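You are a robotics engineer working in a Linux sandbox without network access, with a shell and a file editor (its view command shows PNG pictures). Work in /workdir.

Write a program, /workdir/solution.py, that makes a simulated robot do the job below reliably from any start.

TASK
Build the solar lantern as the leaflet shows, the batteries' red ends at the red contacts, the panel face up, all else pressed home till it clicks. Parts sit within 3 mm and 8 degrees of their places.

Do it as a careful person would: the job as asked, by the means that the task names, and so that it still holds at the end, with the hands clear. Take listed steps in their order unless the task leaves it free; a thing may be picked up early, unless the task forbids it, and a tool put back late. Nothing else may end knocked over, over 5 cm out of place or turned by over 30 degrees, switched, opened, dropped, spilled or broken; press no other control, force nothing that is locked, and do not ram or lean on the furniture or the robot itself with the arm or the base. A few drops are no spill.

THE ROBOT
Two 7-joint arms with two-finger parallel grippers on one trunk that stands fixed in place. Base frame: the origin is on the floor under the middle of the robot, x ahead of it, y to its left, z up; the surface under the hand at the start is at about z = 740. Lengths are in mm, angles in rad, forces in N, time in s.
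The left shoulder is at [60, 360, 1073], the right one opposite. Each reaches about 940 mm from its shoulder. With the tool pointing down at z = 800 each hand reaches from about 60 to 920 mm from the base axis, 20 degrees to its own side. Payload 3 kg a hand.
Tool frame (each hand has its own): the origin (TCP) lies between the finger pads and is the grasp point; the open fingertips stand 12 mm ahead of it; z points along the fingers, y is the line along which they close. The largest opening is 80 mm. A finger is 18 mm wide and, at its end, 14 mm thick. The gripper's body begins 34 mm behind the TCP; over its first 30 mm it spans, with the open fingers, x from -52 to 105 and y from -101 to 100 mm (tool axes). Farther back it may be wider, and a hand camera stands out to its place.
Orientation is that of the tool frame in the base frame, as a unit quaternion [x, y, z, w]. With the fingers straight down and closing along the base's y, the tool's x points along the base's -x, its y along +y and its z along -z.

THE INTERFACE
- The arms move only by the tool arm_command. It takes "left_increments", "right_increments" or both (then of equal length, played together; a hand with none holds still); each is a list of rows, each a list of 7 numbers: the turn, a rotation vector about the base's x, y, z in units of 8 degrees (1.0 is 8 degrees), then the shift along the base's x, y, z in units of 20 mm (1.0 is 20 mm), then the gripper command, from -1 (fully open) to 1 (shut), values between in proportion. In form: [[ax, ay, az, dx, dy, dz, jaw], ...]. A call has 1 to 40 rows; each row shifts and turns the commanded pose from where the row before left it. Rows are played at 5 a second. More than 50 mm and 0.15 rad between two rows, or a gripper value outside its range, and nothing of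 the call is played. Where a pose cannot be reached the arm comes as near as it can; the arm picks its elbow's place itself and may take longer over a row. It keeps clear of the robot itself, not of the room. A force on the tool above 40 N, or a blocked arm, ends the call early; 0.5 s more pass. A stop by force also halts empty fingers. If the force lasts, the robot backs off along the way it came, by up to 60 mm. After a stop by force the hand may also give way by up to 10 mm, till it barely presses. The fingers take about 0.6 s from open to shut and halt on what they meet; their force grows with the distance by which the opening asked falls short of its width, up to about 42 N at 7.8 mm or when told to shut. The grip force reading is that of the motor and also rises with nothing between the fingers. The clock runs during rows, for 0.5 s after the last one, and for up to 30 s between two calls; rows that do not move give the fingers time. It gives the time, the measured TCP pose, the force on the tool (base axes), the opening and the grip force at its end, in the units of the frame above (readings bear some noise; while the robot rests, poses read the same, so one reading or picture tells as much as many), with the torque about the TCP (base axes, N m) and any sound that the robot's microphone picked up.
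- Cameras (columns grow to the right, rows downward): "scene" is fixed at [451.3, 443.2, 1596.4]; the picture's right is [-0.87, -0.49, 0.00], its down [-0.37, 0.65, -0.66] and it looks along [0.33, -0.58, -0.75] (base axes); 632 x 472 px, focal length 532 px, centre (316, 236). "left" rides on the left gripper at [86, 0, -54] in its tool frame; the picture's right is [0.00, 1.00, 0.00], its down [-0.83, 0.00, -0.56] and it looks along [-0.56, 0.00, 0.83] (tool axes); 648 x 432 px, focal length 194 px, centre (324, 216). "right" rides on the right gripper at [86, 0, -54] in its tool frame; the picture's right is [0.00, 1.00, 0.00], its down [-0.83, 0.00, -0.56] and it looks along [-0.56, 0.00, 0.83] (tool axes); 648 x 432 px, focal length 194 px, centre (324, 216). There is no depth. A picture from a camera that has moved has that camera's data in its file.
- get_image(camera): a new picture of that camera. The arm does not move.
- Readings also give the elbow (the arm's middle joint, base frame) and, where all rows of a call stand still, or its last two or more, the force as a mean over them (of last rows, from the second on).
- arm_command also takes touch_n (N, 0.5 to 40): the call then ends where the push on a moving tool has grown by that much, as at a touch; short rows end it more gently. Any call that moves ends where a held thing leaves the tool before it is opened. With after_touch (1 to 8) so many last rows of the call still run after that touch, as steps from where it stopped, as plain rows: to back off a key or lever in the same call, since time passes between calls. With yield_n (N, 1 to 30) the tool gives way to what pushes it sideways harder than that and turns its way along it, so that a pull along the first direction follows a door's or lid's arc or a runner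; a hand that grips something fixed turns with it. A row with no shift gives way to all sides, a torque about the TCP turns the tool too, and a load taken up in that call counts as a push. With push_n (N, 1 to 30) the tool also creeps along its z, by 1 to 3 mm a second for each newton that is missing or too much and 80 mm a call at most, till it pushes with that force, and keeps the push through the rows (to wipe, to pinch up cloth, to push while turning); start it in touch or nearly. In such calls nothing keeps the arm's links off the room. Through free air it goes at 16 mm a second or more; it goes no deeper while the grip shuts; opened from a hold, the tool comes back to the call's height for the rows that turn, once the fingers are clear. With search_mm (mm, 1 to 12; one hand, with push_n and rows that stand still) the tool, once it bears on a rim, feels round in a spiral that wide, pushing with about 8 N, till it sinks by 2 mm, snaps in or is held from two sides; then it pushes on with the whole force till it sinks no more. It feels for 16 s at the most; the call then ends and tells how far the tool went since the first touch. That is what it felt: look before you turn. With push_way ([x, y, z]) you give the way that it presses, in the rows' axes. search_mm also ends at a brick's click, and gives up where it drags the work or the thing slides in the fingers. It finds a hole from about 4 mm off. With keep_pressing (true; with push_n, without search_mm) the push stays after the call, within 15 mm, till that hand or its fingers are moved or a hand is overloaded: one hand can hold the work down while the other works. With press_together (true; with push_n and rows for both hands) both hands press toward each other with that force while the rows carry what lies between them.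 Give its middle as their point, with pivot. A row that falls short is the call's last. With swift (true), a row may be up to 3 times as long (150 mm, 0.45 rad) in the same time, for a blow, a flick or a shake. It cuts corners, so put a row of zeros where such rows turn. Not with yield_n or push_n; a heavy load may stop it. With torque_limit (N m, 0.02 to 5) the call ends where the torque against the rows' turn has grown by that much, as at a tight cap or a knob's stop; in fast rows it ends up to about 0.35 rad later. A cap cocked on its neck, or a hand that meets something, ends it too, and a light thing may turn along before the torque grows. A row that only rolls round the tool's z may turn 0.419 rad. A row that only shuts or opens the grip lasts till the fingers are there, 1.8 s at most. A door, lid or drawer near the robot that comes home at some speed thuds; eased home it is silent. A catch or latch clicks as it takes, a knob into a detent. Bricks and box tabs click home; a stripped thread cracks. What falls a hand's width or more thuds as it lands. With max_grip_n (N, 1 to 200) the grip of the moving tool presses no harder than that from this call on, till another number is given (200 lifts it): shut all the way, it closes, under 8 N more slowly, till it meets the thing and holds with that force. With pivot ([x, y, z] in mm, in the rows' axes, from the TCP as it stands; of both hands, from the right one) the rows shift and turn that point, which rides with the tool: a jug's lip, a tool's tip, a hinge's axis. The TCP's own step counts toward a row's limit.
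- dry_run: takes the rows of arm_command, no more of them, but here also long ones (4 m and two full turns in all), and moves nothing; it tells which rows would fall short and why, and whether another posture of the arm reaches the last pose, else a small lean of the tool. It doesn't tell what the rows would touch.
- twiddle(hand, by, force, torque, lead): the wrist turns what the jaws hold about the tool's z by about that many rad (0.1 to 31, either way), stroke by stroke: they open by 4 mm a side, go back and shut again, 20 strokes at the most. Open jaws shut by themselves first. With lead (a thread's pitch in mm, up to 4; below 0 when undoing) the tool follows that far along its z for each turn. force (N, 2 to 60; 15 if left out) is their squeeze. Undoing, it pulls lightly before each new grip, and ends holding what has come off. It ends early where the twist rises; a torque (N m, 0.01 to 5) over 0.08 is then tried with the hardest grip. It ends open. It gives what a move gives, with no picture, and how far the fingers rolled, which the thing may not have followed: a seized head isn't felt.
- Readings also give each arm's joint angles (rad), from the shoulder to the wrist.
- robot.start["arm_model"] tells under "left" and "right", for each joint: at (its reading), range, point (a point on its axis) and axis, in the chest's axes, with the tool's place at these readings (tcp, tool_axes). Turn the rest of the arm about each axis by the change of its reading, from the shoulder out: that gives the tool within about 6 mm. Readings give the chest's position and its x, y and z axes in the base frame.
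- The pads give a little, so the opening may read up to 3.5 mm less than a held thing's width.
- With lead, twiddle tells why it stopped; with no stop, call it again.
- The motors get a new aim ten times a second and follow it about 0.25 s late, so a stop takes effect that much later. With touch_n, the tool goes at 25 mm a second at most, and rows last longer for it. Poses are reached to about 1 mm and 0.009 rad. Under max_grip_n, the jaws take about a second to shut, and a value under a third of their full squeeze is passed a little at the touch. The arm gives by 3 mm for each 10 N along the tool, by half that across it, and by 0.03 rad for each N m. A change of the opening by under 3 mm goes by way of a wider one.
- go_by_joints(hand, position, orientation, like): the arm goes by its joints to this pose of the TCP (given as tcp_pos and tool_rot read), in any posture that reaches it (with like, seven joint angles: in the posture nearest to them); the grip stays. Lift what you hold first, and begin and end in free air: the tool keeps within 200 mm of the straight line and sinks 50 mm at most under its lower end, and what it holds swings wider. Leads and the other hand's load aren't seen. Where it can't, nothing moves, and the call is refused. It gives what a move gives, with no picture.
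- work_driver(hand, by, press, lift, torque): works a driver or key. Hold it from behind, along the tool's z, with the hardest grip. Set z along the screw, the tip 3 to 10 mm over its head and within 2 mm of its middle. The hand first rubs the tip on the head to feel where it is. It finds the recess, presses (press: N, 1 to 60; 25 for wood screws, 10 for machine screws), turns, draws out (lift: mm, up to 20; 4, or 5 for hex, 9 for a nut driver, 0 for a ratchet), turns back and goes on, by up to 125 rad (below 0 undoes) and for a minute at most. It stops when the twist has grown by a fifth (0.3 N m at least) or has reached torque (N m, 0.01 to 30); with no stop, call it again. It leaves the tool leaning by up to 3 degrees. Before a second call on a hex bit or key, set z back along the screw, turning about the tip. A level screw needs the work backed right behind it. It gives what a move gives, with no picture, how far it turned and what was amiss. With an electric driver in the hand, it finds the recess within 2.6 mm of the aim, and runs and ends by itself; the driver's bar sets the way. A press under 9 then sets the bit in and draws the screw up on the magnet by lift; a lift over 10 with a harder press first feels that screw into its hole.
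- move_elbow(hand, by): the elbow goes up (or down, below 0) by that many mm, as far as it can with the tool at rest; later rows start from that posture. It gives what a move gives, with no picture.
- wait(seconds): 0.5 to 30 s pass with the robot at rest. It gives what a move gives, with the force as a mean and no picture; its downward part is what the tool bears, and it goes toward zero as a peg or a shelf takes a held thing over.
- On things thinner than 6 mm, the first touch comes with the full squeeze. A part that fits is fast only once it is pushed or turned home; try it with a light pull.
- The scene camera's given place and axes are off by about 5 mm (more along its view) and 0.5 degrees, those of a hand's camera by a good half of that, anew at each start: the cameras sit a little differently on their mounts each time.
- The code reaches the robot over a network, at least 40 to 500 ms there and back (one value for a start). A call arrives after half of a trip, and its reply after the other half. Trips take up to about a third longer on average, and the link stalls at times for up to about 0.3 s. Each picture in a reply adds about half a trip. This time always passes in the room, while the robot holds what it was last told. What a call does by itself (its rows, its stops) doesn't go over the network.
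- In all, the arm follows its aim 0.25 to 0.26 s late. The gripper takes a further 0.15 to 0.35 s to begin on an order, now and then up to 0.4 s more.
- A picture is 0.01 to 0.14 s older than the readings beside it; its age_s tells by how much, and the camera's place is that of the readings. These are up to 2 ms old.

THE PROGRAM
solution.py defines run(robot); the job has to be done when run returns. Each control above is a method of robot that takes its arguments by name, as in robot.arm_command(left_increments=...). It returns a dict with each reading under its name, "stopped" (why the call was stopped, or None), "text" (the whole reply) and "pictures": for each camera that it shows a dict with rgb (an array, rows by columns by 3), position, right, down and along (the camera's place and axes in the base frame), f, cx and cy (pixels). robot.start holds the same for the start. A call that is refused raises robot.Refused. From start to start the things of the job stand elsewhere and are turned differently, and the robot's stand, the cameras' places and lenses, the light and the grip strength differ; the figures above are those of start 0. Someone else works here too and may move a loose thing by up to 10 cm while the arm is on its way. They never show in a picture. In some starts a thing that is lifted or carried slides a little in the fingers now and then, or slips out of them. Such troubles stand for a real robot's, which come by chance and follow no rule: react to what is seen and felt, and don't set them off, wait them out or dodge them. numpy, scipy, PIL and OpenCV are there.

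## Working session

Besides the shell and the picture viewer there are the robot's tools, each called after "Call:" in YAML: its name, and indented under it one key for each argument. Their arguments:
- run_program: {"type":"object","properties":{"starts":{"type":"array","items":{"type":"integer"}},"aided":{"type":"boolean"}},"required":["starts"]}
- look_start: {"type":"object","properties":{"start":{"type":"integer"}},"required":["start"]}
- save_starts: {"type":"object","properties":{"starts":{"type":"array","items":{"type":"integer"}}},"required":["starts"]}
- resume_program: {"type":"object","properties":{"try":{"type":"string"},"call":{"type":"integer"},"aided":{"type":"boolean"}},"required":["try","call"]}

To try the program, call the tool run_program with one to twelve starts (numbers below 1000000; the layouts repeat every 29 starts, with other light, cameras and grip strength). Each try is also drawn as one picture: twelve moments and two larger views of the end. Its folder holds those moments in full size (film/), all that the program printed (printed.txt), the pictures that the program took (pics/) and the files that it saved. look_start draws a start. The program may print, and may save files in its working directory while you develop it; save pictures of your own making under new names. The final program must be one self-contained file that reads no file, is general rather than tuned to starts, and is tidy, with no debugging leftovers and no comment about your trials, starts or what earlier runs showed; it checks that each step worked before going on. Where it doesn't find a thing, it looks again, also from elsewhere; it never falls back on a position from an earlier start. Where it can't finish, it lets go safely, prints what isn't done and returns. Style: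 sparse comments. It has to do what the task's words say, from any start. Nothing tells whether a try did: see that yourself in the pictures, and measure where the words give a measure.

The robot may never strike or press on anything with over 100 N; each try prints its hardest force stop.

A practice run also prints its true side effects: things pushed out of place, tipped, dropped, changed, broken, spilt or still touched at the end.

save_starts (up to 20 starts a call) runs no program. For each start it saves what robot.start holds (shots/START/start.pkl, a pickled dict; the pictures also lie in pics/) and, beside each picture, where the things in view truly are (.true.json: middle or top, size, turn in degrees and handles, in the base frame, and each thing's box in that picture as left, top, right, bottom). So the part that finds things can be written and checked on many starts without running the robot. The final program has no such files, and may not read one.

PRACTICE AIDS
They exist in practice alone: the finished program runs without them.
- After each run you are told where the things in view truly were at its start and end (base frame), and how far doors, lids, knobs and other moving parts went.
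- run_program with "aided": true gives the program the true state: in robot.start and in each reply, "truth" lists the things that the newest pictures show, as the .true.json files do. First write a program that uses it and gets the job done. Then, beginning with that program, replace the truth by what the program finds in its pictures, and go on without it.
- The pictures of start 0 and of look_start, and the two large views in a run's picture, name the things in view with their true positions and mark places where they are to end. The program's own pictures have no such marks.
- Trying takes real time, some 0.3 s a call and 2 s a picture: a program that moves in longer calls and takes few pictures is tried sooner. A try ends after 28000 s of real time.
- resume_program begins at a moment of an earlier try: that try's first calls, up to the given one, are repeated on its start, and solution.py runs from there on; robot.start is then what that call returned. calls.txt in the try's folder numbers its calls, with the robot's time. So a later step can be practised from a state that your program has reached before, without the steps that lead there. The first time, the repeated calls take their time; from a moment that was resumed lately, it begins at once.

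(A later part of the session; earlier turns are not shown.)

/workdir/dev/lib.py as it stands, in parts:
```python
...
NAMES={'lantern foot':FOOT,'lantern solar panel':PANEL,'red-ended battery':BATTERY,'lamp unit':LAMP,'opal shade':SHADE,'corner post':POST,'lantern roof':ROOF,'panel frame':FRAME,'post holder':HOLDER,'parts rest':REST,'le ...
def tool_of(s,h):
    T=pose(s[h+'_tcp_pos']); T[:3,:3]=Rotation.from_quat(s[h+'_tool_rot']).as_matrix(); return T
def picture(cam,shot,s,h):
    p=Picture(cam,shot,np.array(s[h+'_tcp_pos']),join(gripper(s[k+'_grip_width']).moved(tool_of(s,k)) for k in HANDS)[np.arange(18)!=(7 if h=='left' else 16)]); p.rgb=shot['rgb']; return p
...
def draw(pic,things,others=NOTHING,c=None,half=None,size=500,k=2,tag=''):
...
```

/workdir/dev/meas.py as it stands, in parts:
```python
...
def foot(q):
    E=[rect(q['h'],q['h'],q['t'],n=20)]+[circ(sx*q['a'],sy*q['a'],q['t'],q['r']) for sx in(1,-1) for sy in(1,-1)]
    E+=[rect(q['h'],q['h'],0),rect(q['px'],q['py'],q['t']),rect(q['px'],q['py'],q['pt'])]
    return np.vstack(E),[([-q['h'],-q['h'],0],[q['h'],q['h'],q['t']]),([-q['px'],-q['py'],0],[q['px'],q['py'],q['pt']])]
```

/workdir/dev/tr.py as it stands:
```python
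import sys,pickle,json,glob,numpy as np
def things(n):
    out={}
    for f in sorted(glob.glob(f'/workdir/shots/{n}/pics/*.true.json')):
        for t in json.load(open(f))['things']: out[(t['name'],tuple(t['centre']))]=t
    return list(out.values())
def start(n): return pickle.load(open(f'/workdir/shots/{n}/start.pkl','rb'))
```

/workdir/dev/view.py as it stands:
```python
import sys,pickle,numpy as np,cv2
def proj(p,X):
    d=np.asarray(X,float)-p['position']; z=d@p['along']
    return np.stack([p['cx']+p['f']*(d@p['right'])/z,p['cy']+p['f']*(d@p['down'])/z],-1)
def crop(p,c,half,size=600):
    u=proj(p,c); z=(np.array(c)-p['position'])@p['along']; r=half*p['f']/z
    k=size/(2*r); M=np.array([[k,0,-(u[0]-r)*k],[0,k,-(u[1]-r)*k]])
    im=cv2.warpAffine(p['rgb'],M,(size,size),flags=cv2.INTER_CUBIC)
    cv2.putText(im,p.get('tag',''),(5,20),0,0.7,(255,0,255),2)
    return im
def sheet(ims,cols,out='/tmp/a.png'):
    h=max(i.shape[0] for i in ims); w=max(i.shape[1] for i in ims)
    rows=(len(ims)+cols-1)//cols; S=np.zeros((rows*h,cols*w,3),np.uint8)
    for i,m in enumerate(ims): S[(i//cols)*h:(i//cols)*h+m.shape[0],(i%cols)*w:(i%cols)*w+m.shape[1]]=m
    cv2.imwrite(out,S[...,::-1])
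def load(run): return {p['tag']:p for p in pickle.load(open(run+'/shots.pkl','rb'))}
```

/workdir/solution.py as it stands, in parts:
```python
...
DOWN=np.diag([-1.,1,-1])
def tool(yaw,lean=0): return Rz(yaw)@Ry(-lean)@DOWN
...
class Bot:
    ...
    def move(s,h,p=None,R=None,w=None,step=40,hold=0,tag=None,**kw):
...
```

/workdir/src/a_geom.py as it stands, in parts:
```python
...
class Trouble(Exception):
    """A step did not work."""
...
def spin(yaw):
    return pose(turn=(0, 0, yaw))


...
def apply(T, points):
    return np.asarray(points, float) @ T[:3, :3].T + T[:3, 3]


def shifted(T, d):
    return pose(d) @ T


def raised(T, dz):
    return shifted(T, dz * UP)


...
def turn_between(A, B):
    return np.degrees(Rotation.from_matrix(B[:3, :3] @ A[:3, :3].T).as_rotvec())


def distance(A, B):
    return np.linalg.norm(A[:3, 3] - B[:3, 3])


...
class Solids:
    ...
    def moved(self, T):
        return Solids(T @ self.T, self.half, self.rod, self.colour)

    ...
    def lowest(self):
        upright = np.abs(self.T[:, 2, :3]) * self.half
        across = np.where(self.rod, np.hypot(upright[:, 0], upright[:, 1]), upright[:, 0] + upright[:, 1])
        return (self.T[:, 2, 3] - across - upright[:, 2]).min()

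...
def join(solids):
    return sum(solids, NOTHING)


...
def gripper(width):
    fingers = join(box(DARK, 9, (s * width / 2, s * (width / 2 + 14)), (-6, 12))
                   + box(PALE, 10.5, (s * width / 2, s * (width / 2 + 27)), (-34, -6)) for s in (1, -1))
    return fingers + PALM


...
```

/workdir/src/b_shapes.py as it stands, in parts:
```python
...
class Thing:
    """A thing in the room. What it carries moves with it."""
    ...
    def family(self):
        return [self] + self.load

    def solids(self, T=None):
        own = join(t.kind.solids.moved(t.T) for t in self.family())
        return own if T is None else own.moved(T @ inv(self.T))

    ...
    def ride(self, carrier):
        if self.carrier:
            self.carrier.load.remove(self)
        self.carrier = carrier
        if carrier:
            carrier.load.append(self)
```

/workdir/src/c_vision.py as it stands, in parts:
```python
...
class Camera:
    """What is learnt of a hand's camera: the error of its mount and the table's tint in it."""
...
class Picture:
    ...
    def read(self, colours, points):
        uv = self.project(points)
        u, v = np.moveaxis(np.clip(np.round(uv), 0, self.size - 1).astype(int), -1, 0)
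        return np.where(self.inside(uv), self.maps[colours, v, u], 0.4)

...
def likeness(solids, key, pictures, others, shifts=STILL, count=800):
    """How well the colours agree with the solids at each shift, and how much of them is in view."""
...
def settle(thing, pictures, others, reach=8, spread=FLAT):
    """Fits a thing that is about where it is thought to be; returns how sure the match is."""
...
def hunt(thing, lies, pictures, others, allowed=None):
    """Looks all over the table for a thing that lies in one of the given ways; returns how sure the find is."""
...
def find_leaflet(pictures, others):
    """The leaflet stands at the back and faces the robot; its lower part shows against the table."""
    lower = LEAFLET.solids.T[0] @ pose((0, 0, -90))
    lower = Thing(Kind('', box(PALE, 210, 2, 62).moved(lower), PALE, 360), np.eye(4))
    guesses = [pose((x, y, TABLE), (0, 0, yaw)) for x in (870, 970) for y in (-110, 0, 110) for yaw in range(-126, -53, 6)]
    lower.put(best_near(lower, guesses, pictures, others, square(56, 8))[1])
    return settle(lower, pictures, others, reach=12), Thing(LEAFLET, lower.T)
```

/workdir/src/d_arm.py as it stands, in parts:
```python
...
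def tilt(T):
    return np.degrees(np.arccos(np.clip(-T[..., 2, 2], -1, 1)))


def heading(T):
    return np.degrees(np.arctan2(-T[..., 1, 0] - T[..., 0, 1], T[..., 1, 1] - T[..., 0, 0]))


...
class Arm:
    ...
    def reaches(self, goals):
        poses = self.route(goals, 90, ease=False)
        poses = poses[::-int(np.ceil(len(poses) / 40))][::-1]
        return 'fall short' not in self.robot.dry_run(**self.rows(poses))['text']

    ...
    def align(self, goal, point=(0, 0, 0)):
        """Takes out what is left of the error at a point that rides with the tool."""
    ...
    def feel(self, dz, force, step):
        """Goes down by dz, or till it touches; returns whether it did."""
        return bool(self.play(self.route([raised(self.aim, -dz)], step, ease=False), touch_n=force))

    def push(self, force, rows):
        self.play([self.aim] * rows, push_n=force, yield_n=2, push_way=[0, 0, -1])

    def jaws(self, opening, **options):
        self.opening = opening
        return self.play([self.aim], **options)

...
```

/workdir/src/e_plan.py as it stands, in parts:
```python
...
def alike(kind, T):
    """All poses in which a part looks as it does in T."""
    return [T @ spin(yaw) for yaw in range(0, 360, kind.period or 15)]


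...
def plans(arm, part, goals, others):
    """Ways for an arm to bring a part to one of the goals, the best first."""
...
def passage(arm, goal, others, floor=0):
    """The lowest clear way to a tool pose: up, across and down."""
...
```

```bash
cd /workdir; cat > src/f_job.py <<'E'


# ---------------------------------------------------------------- the job

SURVEY = {'left': (680, 80, 950), 'right': (680, -230, 950)}
LOOKOUTS = [('right', (660, -80, 960), 0), ('left', (680, 200, 960), 20), ('right', (680, -380, 960), -20),
            ('left', (720, 60, 960), -70), ('right', (720, -220, 960), 70), ('left', (560, 40, 1020), -10)]
CRUISE = 925
SURE = 0.5


def lies(kind):
    """The ways in which a thing can lie on the table."""
    ways = [ON_SIDE] if kind is POST else [np.eye(4), ON_SIDE] if kind is SHADE else [np.eye(4)]
    return [raised(T, TABLE - kind.solids.moved(T).lowest()) for T in ways]


def new_thing(kind):
    thing = Thing(kind, raised(np.eye(4), TABLE))
    for part, place in LOADS.get(kind, []):
        Thing(part, thing.T @ place).ride(thing)
    return thing


class Job:
    def __init__(self, robot):
        self.robot, self.state = robot, dict(robot.start)
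        self.arms = [Arm(robot, hand, self.state) for hand in HANDS]
        self.things, self.foot = [], None

    def others(self, *things):
        left_out = [t for thing in things if thing for t in thing.family()]
        return join(t.kind.solids.moved(t.T) for t in self.things if t not in left_out)

    def partner(self, arm):
        return self.arms[arm is self.arms[0]]

    def look(self, arm):
        reply = self.robot.get_image(camera=arm.hand)
        self.state.update(reply)
        robot = arm.solids()[:-2] + self.partner(arm).solids()
        return Picture(arm.camera, reply['pictures'][arm.hand], arm.T[:3, 3], robot)

    def travel(self, arm, goal, floor=0):
        arm.move(*passage(arm, goal, self.others(arm.held) + self.partner(arm).solids(), floor))

    def park(self, arm):
        goal = tool(PARK[arm.hand])
        if distance(arm.T, goal) > 30:
            self.travel(arm, goal, CRUISE)

    # ---- finding things

    def survey(self):
        """Calibrates each hand's camera on the things in view, then finds them all."""
        pictures = []
        kinds = (ROOF, FOOT, FRAME, REST, SHADE, LAMP, HOLDER)
        for arm in self.arms:
            self.park(self.partner(arm))
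            arm.opening, views = 80, []
            for yaw in (-70, -35, 0, 35, 70):
                arm.move(tool(SURVEY[arm.hand], yaw + MID_TWIST[arm.hand] / 4))
                views.append(self.look(arm))
            views = [views[i] for i in (2, 1, 3, 0, 4)]
            self.things = [find_leaflet(views[:3], NOTHING)[1]]
            for kind in kinds:
                thing = new_thing(kind)
                if hunt(thing, [thing.T], views[:1], self.others()) > 0.6:
                    self.things += thing.family()
            marks = [t for t in self.things[1:] if not t.carrier and np.linalg.norm(t.T[:3, 3] - views[0].eye) < 420]
            if len(marks) < 2:
                raise Trouble(f'too little in view of the {arm.hand} camera')
            for n in range(2, 6):
                fit(marks, views[:n], self.others(*marks), camera=arm.camera)
            pictures += views
        self.things = [find_leaflet(pictures, NOTHING)[1]]
        for kind in kinds:
            thing = new_thing(kind)
            self.things += thing.family()
            self.search(thing, pictures)
        self.foot = next(t for t in self.things if t.kind is FOOT)

    def search(self, thing, pictures):
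        """Finds a thing wherever it lies, if need be from other places."""
        before = thing.T
        for view in [None] + LOOKOUTS:
            if view:
                arm = self.arms[HANDS.index(view[0])]
                if self.partner(arm).held:
                    continue
                self.park(self.partner(arm))
                self.travel(arm, tool(*view[1:]), CRUISE)
                pictures = pictures[-2:] + [self.look(arm)]
            if hunt(thing, lies(thing.kind), pictures, self.others(thing)) > SURE:
                thing.ride(None)
                return
        thing.put(before)
        raise Trouble(f'cannot find the {thing.kind.name}')

    def locate(self, thing, pic):
        before = thing.T
        if settle(thing, [pic], self.others(thing)) < SURE:
            thing.put(before)
            self.search(thing, [pic])

    def review(self, pic, wanted):
        """Checks that things are still where they were; returns how far the most moved one went."""
        before = [t.T for t in self.things]
        for thing in self.things:
            if thing.carrier or thing.kind is LEAFLET or any(thing is arm.held for arm in self.arms):
                continue
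            if thing is wanted or thing is wanted.carrier:
                self.locate(thing, pic)
                continue
            score, share = likeness(thing.solids(), thing.kind.key, [pic], self.others(thing))
            if share > 0.7 and score[0] < 0.55 and np.linalg.norm(thing.T[:3, 3] - pic.eye) < 450:
                self.locate(thing, pic)
        if wanted.carrier:
            self.locate(wanted, pic)
        return max(distance(t.T, T) for t, T in zip(self.things, before))

    # ---- choosing

    def loose(self):
        return [t for t in self.things if hasattr(t.kind, 'bites') and t.carrier is not self.foot]

    def ways(self, part, goals, without=None):
        others = self.others(part, without)
        return sorted((p for arm in self.arms for p in plans(arm, part, goals, others)), key=lambda p: p.cost)

    def free_spots(self, part, near, yaw):
        """Poses on the table with room all round."""
        others, rated = self.others(part), []
        lie = spin(yaw) @ lies(part.kind)[0]
        middle = part.solids(lie).T[:, :3, 3].mean(0) * (1, 1, 0)
        for x, y in itertools.product(range(585, 800, 30), range(-420, 330, 30)):
            T = shifted(lie, (x, y, 0) - middle)
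            room = part.solids(T).gap(others, 90)
            if room > 22:
                rated.append((np.hypot(x - near[0], y - near[1]) - 3 * room, x, y, T))
        return [r[-1] for r in sorted(rated, key=lambda r: r[:3])]

    def relays(self, part, goals):
        """Ways to set a part down where it can be taken afresh, with the cost of both legs."""
        found, T = [], part.T
        for turn in (0, 45, -45):
            for spot in self.free_spots(part, (620, goals[0][1, 3]), heading(goals[0] @ DOWN) + turn)[:16:2]:
                first = self.ways(part, alike(part.kind, spot))[:1]
                part.T = spot
                second = self.ways(part, goals)[:1] if first else []
                part.T = T
                if second:
                    first[0].cost += second[0].cost + 3
                    found += first
        return found

    def clearings(self, part, goals):
        """Ways to move a loose neighbour that is in the hand's way."""
        found = []
        for other in self.loose():
            if other.carrier or other is part or min(distance(other.T, part.T), distance(other.T, goals[0])) > 200:
                continue
            then = self.ways(part, goals, other)[:1] or self.ways(part, [raised(part.T, 60)], other)[:1]
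            if not then or self.ways(part, [raised(part.T, 60)]) and not self.ways(part, goals, other):
                continue
            spots = [T for T in self.free_spots(other, other.T[:2, 3], heading(other.T @ DOWN))
                     if min(distance(T, part.T), distance(T, goals[0])) > 170]
            for first in self.ways(other, [G for T in spots[:6] for G in alike(other.kind, T)])[:1] if spots else []:
                first.cost += then[0].cost + 5
                found.append(first)
        return found

    def choose(self, kind, seat):
        """The next move towards filling a seat, and whether it is the last one."""
        goals = alike(kind, self.foot.T @ seat)
        parts = [t for t in self.loose() if t.kind is kind]
        direct = [plan for part in parts for plan in self.ways(part, goals)]
        options = list(direct)
        if min((plan.cost for plan in direct), default=np.inf) > 12:
            options += [plan for part in parts for plan in self.relays(part, goals) + self.clearings(part, goals)]
        for plan in sorted(options, key=lambda plan: plan.cost)[:10]:
            pick, place = plan.part.T @ plan.grasp, plan.goal @ plan.grasp
            if plan.arm.reaches([raised(plan.arm.aim, 1), raised(pick, HOVER), pick, raised(place, HOVER), place]):
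                return plan, plan in direct
        raise Trouble(f'no way to bring the {kind.name} to its place')

    # ---- handling

    def approach(self, kind, seat):
        """Brings a hand over the part to be moved next, and sees that it is still there."""
        for _ in range(6):
            plan, last = self.choose(kind, seat)
            arm, part = plan.arm, plan.part
            self.park(self.partner(arm))
            arm.opening = part.kind.width + part.kind.wide
            pick = part.T @ plan.grasp
            self.travel(arm, raised(pick, max(HOVER, CRUISE - 25 - pick[2, 3])), CRUISE - 25)
            if self.review(self.look(arm), part) > 6 or distance(arm.T, raised(pick, arm.T[2, 3] - pick[2, 3])) > 10:
                continue
            arm.move(raised(part.T @ plan.grasp, 38), step=25)
            before = part.T
            self.locate(part, self.look(arm))
            if distance(before, part.T) < 6 and distance(arm.T, part.T @ plan.grasp) < 50:
                return plan, last
        raise Trouble(f'the {kind.name} does not stay put')

    def take(self, plan):
        arm, part = plan.arm, plan.part
        pick = part.T @ plan.grasp
        arm.align(raised(pick, 38))
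        touched = arm.feel(arm.T[2, 3] - pick[2, 3] - 2.5, 4, 4)
        if touched and arm.T[2, 3] > pick[2, 3] + 3:
            raise Trouble(f'the fingers met something over the {part.kind.name}')
        arm.align(pick)
        arm.jaws(0)
        if abs(arm.width - part.kind.width + 1) > 3:
            raise Trouble(f'the grip on the {part.kind.name} is {arm.width} mm wide')
        part.ride(None)
        arm.held, arm.grasp = part, inv(part.T) @ arm.T
        self.see_held(arm, self.look(arm), (1, 1, 0.05, 0.05, 0.05, 1.5))

    def see_held(self, arm, pic, spread, frame=None):
        """Measures how the part sits in the fingers."""
        part = arm.held
        part.put(arm.T @ inv(arm.grasp))
        met = fit([part], [pic], self.others(part), spread, frame)[0]
        arm.grasp = inv(part.T) @ arm.T
        return met

    def carry(self, plan, seat):
        """Takes the held part to just over its goal; returns the goal as last seen."""
        arm, part = plan.arm, plan.part
        place = inv(self.foot.T) @ plan.goal
        arm.move(raised(arm.aim, 30 if part.kind is POST else 20), step=8)
        for _ in range(4):
            goal = self.foot.T @ place if seat else plan.goal
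            height = 56 if part.kind is SHADE and seat else part.kind.entry + 22
            self.travel(arm, raised(goal, height) @ arm.grasp)
            pic = self.look(arm)
            self.see_held(arm, pic, (1, 0.2, 1, 0.3, 1, 0.3), arm.T)
            if self.review(pic, self.foot) < 6 and distance(arm.T, raised(goal, height) @ arm.grasp) < 15:
                return self.foot.T @ place if seat else plan.goal
        raise Trouble('the lantern does not stay put')

    def insert(self, arm, goal):
        """Presses the held part home; returns whether it went."""
        part, kind = arm.held, arm.held.kind
        place = inv(self.foot.T) @ goal
        for nudge in ((0, 0, 0), (0, 0, 0), (1, 0, 0), (-1, 0, 0), (0, 1, 0), (0, -1, 0)):
            arm.move(raised(self.foot.T @ place, kind.entry + 4) @ arm.grasp, step=10)
            pic = self.look(arm)
            self.locate(self.foot, pic)
            goal = self.foot.T @ place
            arm.align(shifted(goal, nudge + (kind.entry + 3) * UP) @ arm.grasp, inv(arm.grasp)[:3, 3])
            arm.clicked = False
            arm.feel(part.T[2, 3] - goal[2, 3] + 2, 3, 1.4)
            if kind.press:
                arm.push(kind.press, 8)
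                if not arm.clicked:
                    arm.push(kind.press + 10, 10)
            short = part.T[2, 3] - goal[2, 3]
            if kind.press:
                arm.push(1, 7)
            if arm.clicked or short < 2.5:
                part.put(goal)
                return
        raise Trouble(f'the {kind.name} does not go in')

    def let_go(self, arm):
        part, arm.held = arm.held, None
        arm.jaws(min(80, part.kind.width + part.kind.narrow))
        arm.move(raised(arm.aim, 32), step=8)
        arm.move(raised(arm.aim, HOVER - 32))

    def fill(self, kind, seat):
        for _ in range(8):
            plan, last = self.approach(kind, seat)
            arm, part = plan.arm, plan.part
            self.take(plan)
            goal = self.carry(plan, last)
            if last:
                self.insert(arm, goal)
            else:
                arm.move(raised(goal, 6) @ arm.grasp, step=12)
                arm.feel(9, 2.5, 1.2)
            self.let_go(arm)
            if last:
                part.ride(self.foot)
                self.locate(self.foot, self.look(arm))
                return
        raise Trouble(f'the {kind.name} is not in place')


def run(robot):
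    job = Job(robot)
    job.survey()
    for kind, seat in STEPS:
        job.fill(kind, seat)
    for arm in job.arms:
        job.park(arm)
E
cat > dev/debug.py <<'E'


# ======== practice-only wrapper
import pickle, time, traceback
np.set_printoptions(suppress=True, precision=1, linewidth=220)
_NAMES = {'lantern foot': FOOT, 'lantern solar panel': PANEL, 'red-ended battery': BATTERY, 'lamp unit': LAMP, 'opal shade': SHADE, 'corner post': POST, 'lantern roof': ROOF, 'panel frame': FRAME, 'post holder': HOLDER, 'parts rest': REST}
_MID = {FOOT: 16.5, PANEL: 1.5, BATTERY: 7, LAMP: 34, SHADE: 36, POST: 59, ROOF: 13.5, FRAME: 8.5, HOLDER: 12.5, REST: 7.5}
_shots, _dbg = [], {'tag': '', 'truth': None, 'job': None, 't0': time.time()}
def _yaw(T): return np.degrees(np.arctan2(T[1, 0], T[0, 0]))
def _log(*a): print(f"[{_dbg['job'].state['time']:.0f}|{time.time() - _dbg['t0']:.0f}]", *a, flush=True)
def _err(th):
    c = apply(th.T, (0, 0, _MID.get(th.kind, 0))); s = f"{th.kind.name} at {c} yaw {_yaw(th.T):.1f} tilt {np.degrees(np.arccos(min(1, th.T[2, 2]))):.1f}"
    tt = [t for t in _dbg['truth'] or [] if _NAMES.get(t['name']) is th.kind]
    if tt:
        t = min(tt, key=lambda t: np.linalg.norm(c - t['centre'])); per = th.kind.period or 1e-6
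        s += f" ERR {c - t['centre']} yaw {(_yaw(th.T) - t['yaw'] + per / 2) % per - per / 2:.1f} truetilt {t['tilt']}"
    return s
def _wrap(cls, name, after=None, tag=True):
    f = getattr(cls, name) if cls else globals()[name]
    def g(*a, **k):
        old = _dbg['tag']
        if tag: _dbg['tag'] = name
        try: r = f(*a, **k)
        except Trouble as e:
            if not getattr(e, 'said', 0): _log('TROUBLE in', name, e); e.said = 1
            raise
        finally: _dbg['tag'] = old
        if after: after(r, *a, **k)
        return r
    setattr(cls, name, g) if cls else globals().__setitem__(name, g)
class _Spy:
    def __init__(s, r): s._r = r; s.n = 0
    def __getattr__(s, k):
        v = getattr(s._r, k)
        if k in ('start', 'Refused'): return v
        def g(**kw):
            rep = v(**kw); s.n += 1
            if k == 'get_image':
                _dbg['truth'] = rep.get('truth'); _dbg['shot'] = dict(rep['pictures'][kw['camera']])
            if k == 'dry_run' and 'fall short' in rep['text']: _log('dry', rep['text'][:200])
            if k == 'arm_command':
                h = [x for x in HANDS if x + '_increments' in kw][0]; o = {a: b for a, b in kw.items() if 'incr' not in a and a != 'push_way'}
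                if o or rep.get('heard') or rep['stopped']:
                    _log(f"   #{s.n} {h[0]} {o} at {rep[h + '_tcp_pos']} F {rep[h + '_wrist_force']} w {rep[h + '_grip_width']} {rep.get('heard') or ''} {(rep['stopped'] or '').replace('the force on the tool changed by as much as was asked', 'touch')[:70 if 'as much as' not in (rep['stopped'] or '') else 38]}")
            return rep
        return g
def _looked(pic, job, arm):
    s = _dbg['shot']; s.update(tag=f"{len(_shots)}_{_dbg['tag']}", cam=arm.hand, truth=_dbg['truth'], fix=arm.camera.fix.copy(), offset=arm.camera.offset.copy(), tint=arm.camera.tint,
        state={k: v for k, v in job.state.items() if k not in ('pictures', 'text', 'truth', 'arm_model')}, call=job.robot.n,
        things=[(t.kind.name, t.T.copy(), job.things.index(t.carrier) if t.carrier else None, any(a.held is t for a in job.arms)) for t in job.things])
    s['rgb'] = cv2.imencode('.png', s['rgb'])[1]; _shots.append(s)
_wrap(Job, 'look', _looked, tag=False)
def _surveyed(r, job):
    for a in job.arms: _log('fix', a.hand, a.camera.fix[:3, 3], turn_between(np.eye(4), a.camera.fix) * 10, a.camera.offset)
    for t in job.things:
        if not t.carrier: _log('  ', _err(t))
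_wrap(Job, 'survey', _surveyed)
_wrap(Job, 'choose', lambda r, job, *a: _log(f"PLAN {r[0].part.kind.name} {r[0].arm.hand} last={r[1]} cost {r[0].cost:.1f} lean {tilt(r[0].part.T @ r[0].grasp):.0f} to {r[0].goal[:3, 3]} call {job.robot.n}"))
_wrap(Job, 'locate', lambda r, job, th, *a: _log(f"  pic {len(_shots) - 1} sure {_dbg.get('sure', 0):.2f}", _err(th)), tag=False)
_wrap(None, 'settle', lambda r, *a, **k: _dbg.__setitem__('sure', r), tag=False)
_wrap(None, 'hunt', lambda r, th, *a, **k: _dbg['tag'] != 'survey' and _log(f'  hunt {r:.2f}', _err(th)), tag=False)
_wrap(Job, 'see_held', lambda r, job, arm, *a, **k: _log(f"  pic {len(_shots) - 1} held {r} w {arm.width} in tool {inv(arm.grasp)[:3, 3]}", _err(arm.held)), tag=False)
_wrap(Arm, 'align', lambda r, arm, goal, point=(0, 0, 0): _log('  aligned', apply(arm.T, point) - apply(goal, point), turn_between(goal, arm.T), 'call', arm.robot.n), tag=False)
for _n in _EXTRA: _wrap(Job, _n)
_run, _init = run, Job.__init__
def _init2(job, robot): _dbg['job'] = job; _init(job, robot)
Job.__init__ = _init2
def run(robot):
    try: _run(_Spy(robot))
    except Exception: traceback.print_exc(file=__import__('sys').stdout)
    finally:
        pickle.dump(_shots, open('shots.pkl', 'wb')); _log('END pictures', len(_shots), 'calls', _dbg['job'].robot.n)
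E
cat > build.sh <<'E'
#!/bin/bash
cd /workdir
cat src/[a-y]_*.py > solution.py
if [ "$1" != final ]; then echo "_EXTRA = [n for n in ('approach', 'take', 'carry', 'insert', 'fill', 'search', 'confirm', 'recover', 'set_down') if hasattr(Job, n)]" >> solution.py; cat dev/debug.py >> solution.py; [ -n "$1" ] && cat "$1" >> solution.py; fi
python3 -c "import solution" && wc -l solution.py
E
chmod +x build.sh; ./build.sh
```

```text
1147 solution.py
```

Call:
run_program:
  starts: [18]
  aided: true

```text
start 18: the program ran to its end; ended at 212 s after 125 calls; force stops 0; side effects: none; picture: runs/009_start18/film.png
truly, at the start (base frame, mm): lantern foot middle [708.0, -76.0, 756.0], turned -64.0 degrees; lantern solar panel middle [601.0, 92.0, 756.0], turned -106.0 degrees; red-ended battery middle [630.0, 192.0, 753.0], turned -16.0 degrees; red-ended battery middle [617.0, 148.0, 753.0], turned -16.0 degrees; lamp unit middle [768.0, 118.0, 774.0], turned -110.0 degrees; opal shade middle [859.0, 226.0, 776.0], turned -81.0 degrees; corner post middle [845.0, -213.0, 804.0], turned -91.0 degrees; corner post middle [844.0, -253.0, 804.0], turned -91.0 degrees; corner post middle [844.0, -293.0, 804.0], turned -91.0 degrees; corner post middle [843.0, -333.0, 804.0], turned -91.0 degrees; lantern roof middle [704.0, -282.0, 754.0], turned -115.0 degrees; panel frame middle [707.0, -428.0, 748.0], turned -114.0 degrees; parts rest middle [613.0, 134.0, 747.0], turned -106.0 degrees; post holder middle [844.0, -273.0, 752.0], turned -91.0 degrees
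truly, at the end (base frame, mm): lantern foot middle [710.0, -79.0, 756.0], turned -64.0 degrees; lantern solar panel middle [600.0, 91.0, 756.0], turned -106.0 degrees; red-ended battery middle [696.0, -86.0, 770.0], turned -64.0 degrees; red-ended battery middle [723.0, -72.0, 767.0], turned -63.0 degrees; lamp unit middle [710.0, -79.0, 790.0], turned -154.0 degrees; opal shade middle [859.0, 226.0, 776.0], turned -81.0 degrees; corner post middle [845.0, -213.0, 804.0], turned -91.0 degrees; corner post middle [844.0, -253.0, 804.0], turned -91.0 degrees; corner post middle [844.0, -293.0, 804.0], turned -91.0 degrees; corner post middle [843.0, -333.0, 804.0], turned -91.0 degrees; lantern roof middle [704.0, -282.0, 754.0], turned -115.0 degrees; panel frame middle [707.0, -428.0, 748.0], turned -114.0 degrees; post holder middle [844.0, -273.0, 752.0], turned -91.0 degrees; parts rest middle [613.0, 133.0, 747.0], turned -106.0 degrees; leaflet middle [1054.0, -53.0, 873.0], turned -73.0 degrees
yaw 0.2 truetilt 0
[191|253]   pic 25 sure 0.52 post holder at [ 845.6 -273.2  752.5] yaw 88.8 tilt 0.0 ERR [ 1.6 -0.2  0.5] yaw -0.2 truetilt 0
[195|259]   pic 26 sure 0.91 foot at [709.4 -79.5 756.5] yaw -63.8 tilt 0.0 ERR [-0.6 -0.5  0.5] yaw 0.2 truetilt 0
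[196|261]   aligned [-0.1 -0.2 -0. ] [0.1 0.2 0.3] call 114
[196|267]    #115 r {'touch_n': 3} at [710.4, -78.9, 813.5] F [0.7, -0.1, 0.8] w 17.2  stopped in row 17 (right hand): touch;
[200|271]    #116 r {'push_n': 15, 'yield_n': 2} at [709.9, -79.2, 811.5] F [-2.5, -2.3, 14.5] w 17.2 snap 
[203|275]    #117 r {'push_n': 1, 'yield_n': 2} at [709.8, -79.2, 811.6] F [0.1, 0.1, 0.4] w 17.2  
[210|282]   pic 27 sure 0.90 foot at [709.4 -79.  756.5] yaw -63.7 tilt 0.0 ERR [-0.6 -0.   0.5] yaw 0.3 truetilt 0
[210|284] dry left hand would fall short: row 17, 18, 19 (row 17: the arm would meet the other arm; short by 38.0 mm and 0.122 rad; no clear posture reaches the last pose from here)
[210|285] dry left hand would fall short: row 17, 18, 19 (row 17: the arm would meet the other arm; short by 38.0 mm and 0.122 rad; no clear posture reaches the last pose from here)
[210|287] dry left hand would fall short: row 17, 18, 19 (row 17: the arm would meet the other arm; short by 25.0 mm and 0.087 rad; no clear posture reaches the last pose from here)
[210|288] dry left hand would fall short: row 17, 18, 19 (row 17: the arm would meet the other arm; short by 25.0 mm and 0.087 rad; no clear posture reaches the last pose from here)
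[210|288] TROUBLE in choose no way to bring the shade to its place
Traceback (most recent call last):
  File "solution.py", line 1144, in run
    try: _run(_Spy(robot))
         ~~~~^^^^^^^^^^^^^
  File "solution.py", line 1072, in run
    job.fill(kind, seat)
    ~~~~~~~~^^^^^^^^^^^^
  File "solution.py", line 1098, in g
    try: r = f(*a, **k)
             ~^^^^^^^^^
  File "solution.py", line 1051, in fill
    plan, last = self.approach(kind, seat)
                 ~~~~~~~~~~~~~^^^^^^^^^^^^
  File "solution.py", line 1098, in g
    try: r = f(*a, **k)
             ~^^^^^^^^^
  File "solution.py", line 966, in approach
    plan, last = self.choose(kind, seat)
                 ~~~~~~~~~~~^^^^^^^^^^^^
  File "solution.py", line 1098, in g
    try: r = f(*a, **k)
             ~^^^^^^^^^
  File "solution.py", line 959, in choose
    raise Trouble(f'no way to bring the {kind.name} to its place')
<run_path>.Trouble: no way to bring the shade to its place
[210|288] END pictures 28 calls 125
```

```bash
cd /workdir; cut -c1-200 runs/009_start18/printed.txt | head -80; wc -l src/*; ls runs/009_start18
```

```text
[46|63]   hunt 0.98 roof at [ 704.4 -282.   753.5] yaw 65.2 tilt 0.0 ERR [ 0.4 -0.  -0.5] yaw 0.2 truetilt 0
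[46|67]   hunt 0.84 foot at [708.2 -76.3 756.5] yaw -64.0 tilt 0.0 ERR [ 0.2 -0.3  0.5] yaw -0.0 truetilt 0
[46|68]   hunt 0.86 panel frame at [ 707.5 -428.2  748.5] yaw 65.9 tilt 0.0 ERR [ 0.5 -0.2  0.5] yaw -0.1 truetilt 0
[46|70]   hunt 0.90 parts rest at [612.4 134.4 747.5] yaw -106.1 tilt 0.0 ERR [-0.6  0.4  0.5] yaw -0.1 truetilt 0
[46|74]   hunt 0.92 shade at [860.4 227.1 776. ] yaw 9.2 tilt 0.0 ERR [1.4 1.1 0. ] yaw 0.2 truetilt 0
[46|76]   hunt 0.94 lamp unit at [768.  118.1 774. ] yaw 69.3 tilt 0.0 ERR [-0.   0.1 -0. ] yaw -0.7 truetilt 0
[46|78]   hunt 0.82 post holder at [ 844.4 -272.4  752.5] yaw 89.0 tilt 0.0 ERR [0.4 0.6 0.5] yaw 0.0 truetilt 0
[46|78] fix left [-0.4 -0.  -0.5] [1.7 0.9 1.5] [0.1 0.3 0.7]
[46|78] fix right [ 0.  -0.7 -1.1] [ 0.2 -0.1 -0.4] [ 1.6  1.1 -0.5]
[46|78]    leaflet at [955.3 -67.3 740. ] yaw -75.3 tilt 0.0
[46|78]    roof at [ 704.4 -282.   753.5] yaw 65.2 tilt 0.0 ERR [ 0.4 -0.  -0.5] yaw 0.2 truetilt 0
[46|78]    foot at [708.2 -76.3 756.5] yaw -64.0 tilt 0.0 ERR [ 0.2 -0.3  0.5] yaw -0.0 truetilt 0
[46|78]    panel frame at [ 707.5 -428.2  748.5] yaw 65.9 tilt 0.0 ERR [ 0.5 -0.2  0.5] yaw -0.1 truetilt 0
[46|78]    parts rest at [612.4 134.4 747.5] yaw -106.1 tilt 0.0 ERR [-0.6  0.4  0.5] yaw -0.1 truetilt 0
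[46|78]    shade at [860.4 227.1 776. ] yaw 9.2 tilt 0.0 ERR [1.4 1.1 0. ] yaw 0.2 truetilt 0
[46|78]    lamp unit at [768.  118.1 774. ] yaw 69.3 tilt 0.0 ERR [-0.   0.1 -0. ] yaw -0.7 truetilt 0
[46|78]    post holder at [ 844.4 -272.4  752.5] yaw 89.0 tilt 0.0 ERR [0.4 0.6 0.5] yaw 0.0 truetilt 0
[46|95] PLAN battery right last=True cost 2.7 lean 0 to [722.5 -69.3 760. ] call 23
[79|100]   pic 10 sure 0.87 parts rest at [611.7 134.4 747.5] yaw -104.9 tilt 0.0 ERR [-1.3  0.4  0.5] yaw 1.1 truetilt 0
[79|100]   pic 10 sure 0.76 battery at [613.8 149.  753. ] yaw -15.5 tilt 0.0 ERR [-3.2  1.  -0. ] yaw 0.5 truetilt 0
[82|103]   pic 11 sure 0.82 battery at [613.7 149.3 753. ] yaw -15.8 tilt 0.0 ERR [-3.3  1.3 -0. ] yaw 0.2 truetilt 0
[86|106]   aligned [-0.8 -0.8 -0.1] [0.2 0.1 0.2] call 31
[86|108]    #32 r {'touch_n': 4} at [613.7, 150.4, 763.6] F [0.5, 0.3, 0.5] w 30.5  
[90|109]   aligned [-0.2 -0.2  0.2] [-0.3 -0.2 -0.3] call 33
[91|112]   pic 12 held 0.5740740740740741 w 12.9 in tool [-1.1 -0.2 14.2] battery at [612.8 149.4 753. ] yaw -16.1 tilt 0.0 ERR [-4.2  1.4  0. ] yaw -0.1 truetilt 0
[96|121]   pic 13 held 0.6491228070175439 w 12.9 in tool [-1.  -0.1 13.7] battery at [722.2 -69.  802.4] yaw -63.8 tilt 0.4 ERR [-1.8  4.   0.4] yaw 0.2 truetilt 0
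[96|121]   pic 13 sure 0.88 foot at [708.2 -75.7 756.5] yaw -64.0 tilt 0.0 ERR [0.2 0.3 0.5] yaw 0.0 truetilt 0
[99|124]   pic 14 sure 0.88 foot at [708.2 -75.5 756.5] yaw -63.9 tilt 0.0 ERR [0.2 0.5 0.5] yaw 0.1 truetilt 0
[103|130]   aligned [ 0.3  0.7 -0.2] [0.  0.  0.1] call 44
[103|133]    #45 r {'touch_n': 3} at [723.6, -69.0, 787.1] F [-0.4, -0.8, -0.4] w 12.9  stopped in row 5 (right hand): touch; 
[105|136]    #46 r {'push_n': 12, 'yield_n': 2} at [723.1, -67.8, 782.5] F [-0.2, 2.0, 8.4] w 12.9  
[107|140]    #47 r {'push_n': 22, 'yield_n': 2} at [722.0, -67.8, 774.1] F [0.9, 0.2, 16.8] w 12.8 snap 
[110|144]    #48 r {'push_n': 1, 'yield_n': 2} at [721.1, -68.7, 773.6] F [0.0, 1.1, 0.8] w 12.8  
[117|151]   pic 15 sure 0.86 foot at [709.  -77.2 756.5] yaw -64.1 tilt 0.0 ERR [ 0.  -0.2  0.5] yaw -0.1 truetilt 0
[117|152] dry left hand would fall short: row 11, 12, 13, 14 (row 11: the arm would meet the other arm; short by 18.0 mm and 0.052 rad; no clear posture reaches the last pose from here)
[117|153] dry left hand would fall short: row 11, 12, 13, 14 (row 11: the arm would meet the other arm; short by 18.0 mm and 0.052 rad; no clear posture reaches the last pose from here)
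[117|155] dry left hand would fall short: row 11, 12, 13, 14 (row 11: the arm would meet the other arm; short by 21.0 mm and 0.07 rad; no clear posture reaches the last pose from here)
[117|156] dry left hand would fall short: row 11, 12, 13, 14 (row 11: the arm would meet the other arm; short by 18.0 mm and 0.052 rad; no clear posture reaches the last pose from here)
[117|156] PLAN battery right last=True cost 6.4 lean 5 to [694.6 -84.2 760. ] call 57
[123|161]   pic 16 sure 0.94 parts rest at [612.3 133.5 747.5] yaw -105.2 tilt 0.0 ERR [-0.7 -0.5  0.5] yaw 0.8 truetilt 0
[123|161]   pic 16 sure 0.83 battery at [625.9 192.  753. ] yaw -16.5 tilt 0.0 ERR [-3.1  1.  -0. ] yaw -0.5 truetilt 2
[126|164]   pic 17 sure 0.83 battery at [626.1 192.3 753. ] yaw -16.0 tilt 0.0 ERR [-2.9  1.3 -0. ] yaw 0.0 truetilt 2
[129|166]   aligned [ 0.3  0.3 -0.3] [0.1 0.4 0.1] call 63
[129|168]    #64 r {'touch_n': 4} at [624.8, 193.0, 762.7] F [-0.8, -0.7, 0.2] w 30.0  
[135|172]   aligned [-0.6 -0.7  0.2] [0.1 0.4 0.1] call 68
[136|175]   pic 18 held 0.5789473684210527 w 12.8 in tool [-0.7 -0.6 15.8] battery at [625.4 192.3 753. ] yaw -17.1 tilt 0.0 ERR [-3.6  1.3 -1. ] yaw -1.1 truetilt 7
[142|185]   pic 19 held 0.6140350877192983 w 12.8 in tool [-0.7 -0.6 15.4] battery at [693.9 -85.3 805.2] yaw -64.3 tilt 0.3 ERR [-1.1  3.7  0.2] yaw -1.3 truetilt 7
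[142|185]   pic 19 sure 0.88 foot at [708.7 -77.2 756.5] yaw -64.2 tilt 0.0 ERR [-0.3 -0.2  0.5] yaw -0.2 truetilt 0
[144|189]   pic 20 sure 0.89 foot at [708.4 -77.1 756.5] yaw -64.2 tilt 0.0 ERR [-0.6 -0.1  0.5] yaw -0.2 truetilt 0
[148|196]   aligned [-0.5 -0.7  0.1] [-0.2 -0.2 -0.1] call 79
[148|198]    #80 r {'touch_n': 3} at [692.6, -84.1, 788.2] F [-0.6, 0.2, 0.5] w 12.8  stopped in row 5 (right hand): touch; 
[150|202]    #81 r {'push_n': 12, 'yield_n': 2} at [693.1, -82.9, 782.6] F [-0.6, 0.3, 9.6] w 13.0  
[153|206]    #82 r {'push_n': 22, 'yield_n': 2} at [693.9, -82.3, 776.1] F [-1.7, -0.5, 20.1] w 13.1  
[155|210]    #83 r {'push_n': 1, 'yield_n': 2} at [692.8, -83.0, 775.5] F [-0.7, 0.1, 3.4] w 13.1  
[163|217]   pic 21 sure 0.88 foot at [709.3 -79.  756.5] yaw -63.8 tilt 0.0 ERR [-0.7  0.   0.5] yaw 0.2 truetilt 0
[163|219] dry left hand would fall short: row 12, 13, 14, 15 (row 12: the arm would meet the other arm; short by 38.0 mm and 0.122 rad; no clear posture reaches the last pose from here)
[163|220] dry left hand would fall short: row 12, 13, 14, 15 (row 12: the arm would meet the other arm; short by 38.0 mm and 0.122 rad; no clear posture reaches the last pose from here)
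[163|222] dry left hand would fall short: row 11, 12, 13, 14, 15 (row 11: the arm would meet the other arm; short by 13.0 mm and 0.035 rad; no clear posture reaches the last pose from here)
[163|223] dry left hand would fall short: row 18, 19, 20, 21, 22 (row 18: the arm would meet the other arm; short by 11.0 mm and 0.035 rad; no clear posture reaches the last pose from here)
[163|223] PLAN lamp unit right last=True cost 9.1 lean 20 to [709.3 -79.  756. ] call 92
[171|229]   pic 22 sure 0.96 lamp unit at [767.3 117.6 774. ] yaw 69.6 tilt 0.0 ERR [-0.7 -0.4 -0. ] yaw -0.4 truetilt 0
[173|232]   pic 23 sure 0.97 lamp unit at [767.3 117.7 774. ] yaw 69.7 tilt 0.0 ERR [-0.7 -0.3 -0. ] yaw -0.3 truetilt 0
[178|236]   aligned [ 0.2 -0.1 -0.7] [-0.3  0.1 -0.2] call 100
[178|238]    #101 r {'touch_n': 4} at [767.6, 116.2, 799.1] F [-0.3, -0.3, -0.4] w 37.6  
[184|242]   aligned [ 1.1 -0.  -0.3] [-0.3  0.1 -0.2] call 105
[186|245]   pic 24 held 0.5699300699300699 w 17.2 in tool [18.8  0.4 52.1] lamp unit at [768.1 117.8 774. ] yaw 69.6 tilt 0.0 ERR [ 0.1 -0.2 -0. ] yaw -0.4 truetilt 0
[191|253]   pic 25 held 0.7937062937062938 w 17.2 in tool [18.2  0.2 52.7] lamp unit at [708.1 -80.3 828.1] yaw 26.6 tilt 0.3 ERR [ 0.1 -0.3  0.1] yaw 0.6 truetilt 0
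[191|253]   pic 25 sure 0.81 foot at [709.4 -79.2 756.5] yaw -63.8 tilt 0.0 ERR [-0.6 -0.2  0.5] yaw 0.2 truetilt 0
[191|253]   pic 25 sure 0.52 post holder at [ 845.6 -273.2  752.5] yaw 88.8 tilt 0.0 ERR [ 1.6 -0.2  0.5] yaw -0.2 truetilt 0
[195|259]   pic 26 sure 0.91 foot at [709.4 -79.5 756.5] yaw -63.8 tilt 0.0 ERR [-0.6 -0.5  0.5] yaw 0.2 truetilt 0
[196|261]   aligned [-0.1 -0.2 -0. ] [0.1 0.2 0.3] call 114
[196|267]    #115 r {'touch_n': 3} at [710.4, -78.9, 813.5] F [0.7, -0.1, 0.8] w 17.2  stopped in row 17 (right hand): touch;
[200|271]    #116 r {'push_n': 15, 'yield_n': 2} at [709.9, -79.2, 811.5] F [-2.5, -2.3, 14.5] w 17.2 snap 
[203|275]    #117 r {'push_n': 1, 'yield_n': 2} at [709.8, -79.2, 811.6] F [0.1, 0.1, 0.4] w 17.2  
[210|282]   pic 27 sure 0.90 foot at [709.4 -79.  756.5] yaw -63.7 tilt 0.0 ERR [-0.6 -0.   0.5] yaw 0.3 truetilt 0
[210|284] dry left hand would fall short: row 17, 18, 19 (row 17: the arm would meet the other arm; short by 38.0 mm and 0.122 rad; no clear posture reaches the last pose from here)
[210|285] dry left hand would fall short: row 17, 18, 19 (row 17: the arm would meet the other arm; short by 38.0 mm and 0.122 rad; no clear posture reaches the last pose from here)
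[210|287] dry left hand would fall short: row 17, 18, 19 (row 17: the arm would meet the other arm; short by 25.0 mm and 0.087 rad; no clear posture reaches the last pose from here)
[210|288] dry left hand would fall short: row 17, 18, 19 (row 17: the arm would meet the other arm; short by 25.0 mm and 0.087 rad; no clear posture reaches the last pose from here)
[210|288] TROUBLE in choose no way to bring the shade to its place
  172 src/a_geom.py
   83 src/b_shapes.py
  300 src/c_vision.py
  141 src/d_arm.py
   78 src/e_plan.py
  300 src/f_job.py
 1074 total
calls.txt
film
film.png
pics
printed.txt
shots.pkl
solution.py
```

```bash
cd /workdir; cat >> dev/lib.py <<'E'
KINDS={k.name:k for k in NAMES.values()}
def shots(run):
    S=pickle.load(open(glob.glob(f'/workdir/runs/{run}*')[0]+'/shots.pkl','rb')); return S
def rebuild(s):
    s=dict(s); s['rgb']=cv2.imdecode(s['rgb'],cv2.IMREAD_UNCHANGED)
    cam=Camera(); cam.tint=s['tint']; p=picture(cam,s,s['state'],s['cam']); cam.fix=s['fix'].copy(); cam.offset=s['offset'].copy(); cam.count=50
    p.robot=gripper(s['state'][s['cam']+'_grip_width']).moved(tool_of(s['state'],s['cam']))[:-2]+join(gripper(s['state'][k+'_grip_width']).moved(tool_of(s['state'],k)) for k in HANDS if k!=s['cam'])
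    p.tag=s['tag']; p.truth=s['truth']; p.tool=tool_of(s['state'],s['cam']); p.state=s['state']
    p.things=[Thing(KINDS[n],T.copy()) for n,T,c,h in s['things']]; p.held=None
    for t,(n,T,c,h) in zip(p.things,s['things']):
        if c is not None: t.ride(p.things[c])
        if h: p.held=t
    return p
def oth(p,*ths):
    out=[t for th in ths for t in th.family()]
    return join(t.kind.solids.moved(t.T) for t in p.things if t not in out)
def near(p,kind,to=None):
    to=p.tool[:3,3] if to is None else to
    return min((t for t in p.things if t.kind is kind),key=lambda t:np.linalg.norm(t.middle()[:2]-to[:2]))
E
cat > /tmp/v.py <<'E'
exec(open('/workdir/dev/lib.py').read())
S=shots('009'); ims=[]
for i in (11,12,14,17,20,21):
    p=rebuild(S[i]); b=near(p,BATTERY)
    ims.append(draw(p,[b],oth(p,b),b.middle(),42,tag=p.tag))
sheet(ims,3)
E
python3 /tmp/v.py
```

```text
(no output)
```

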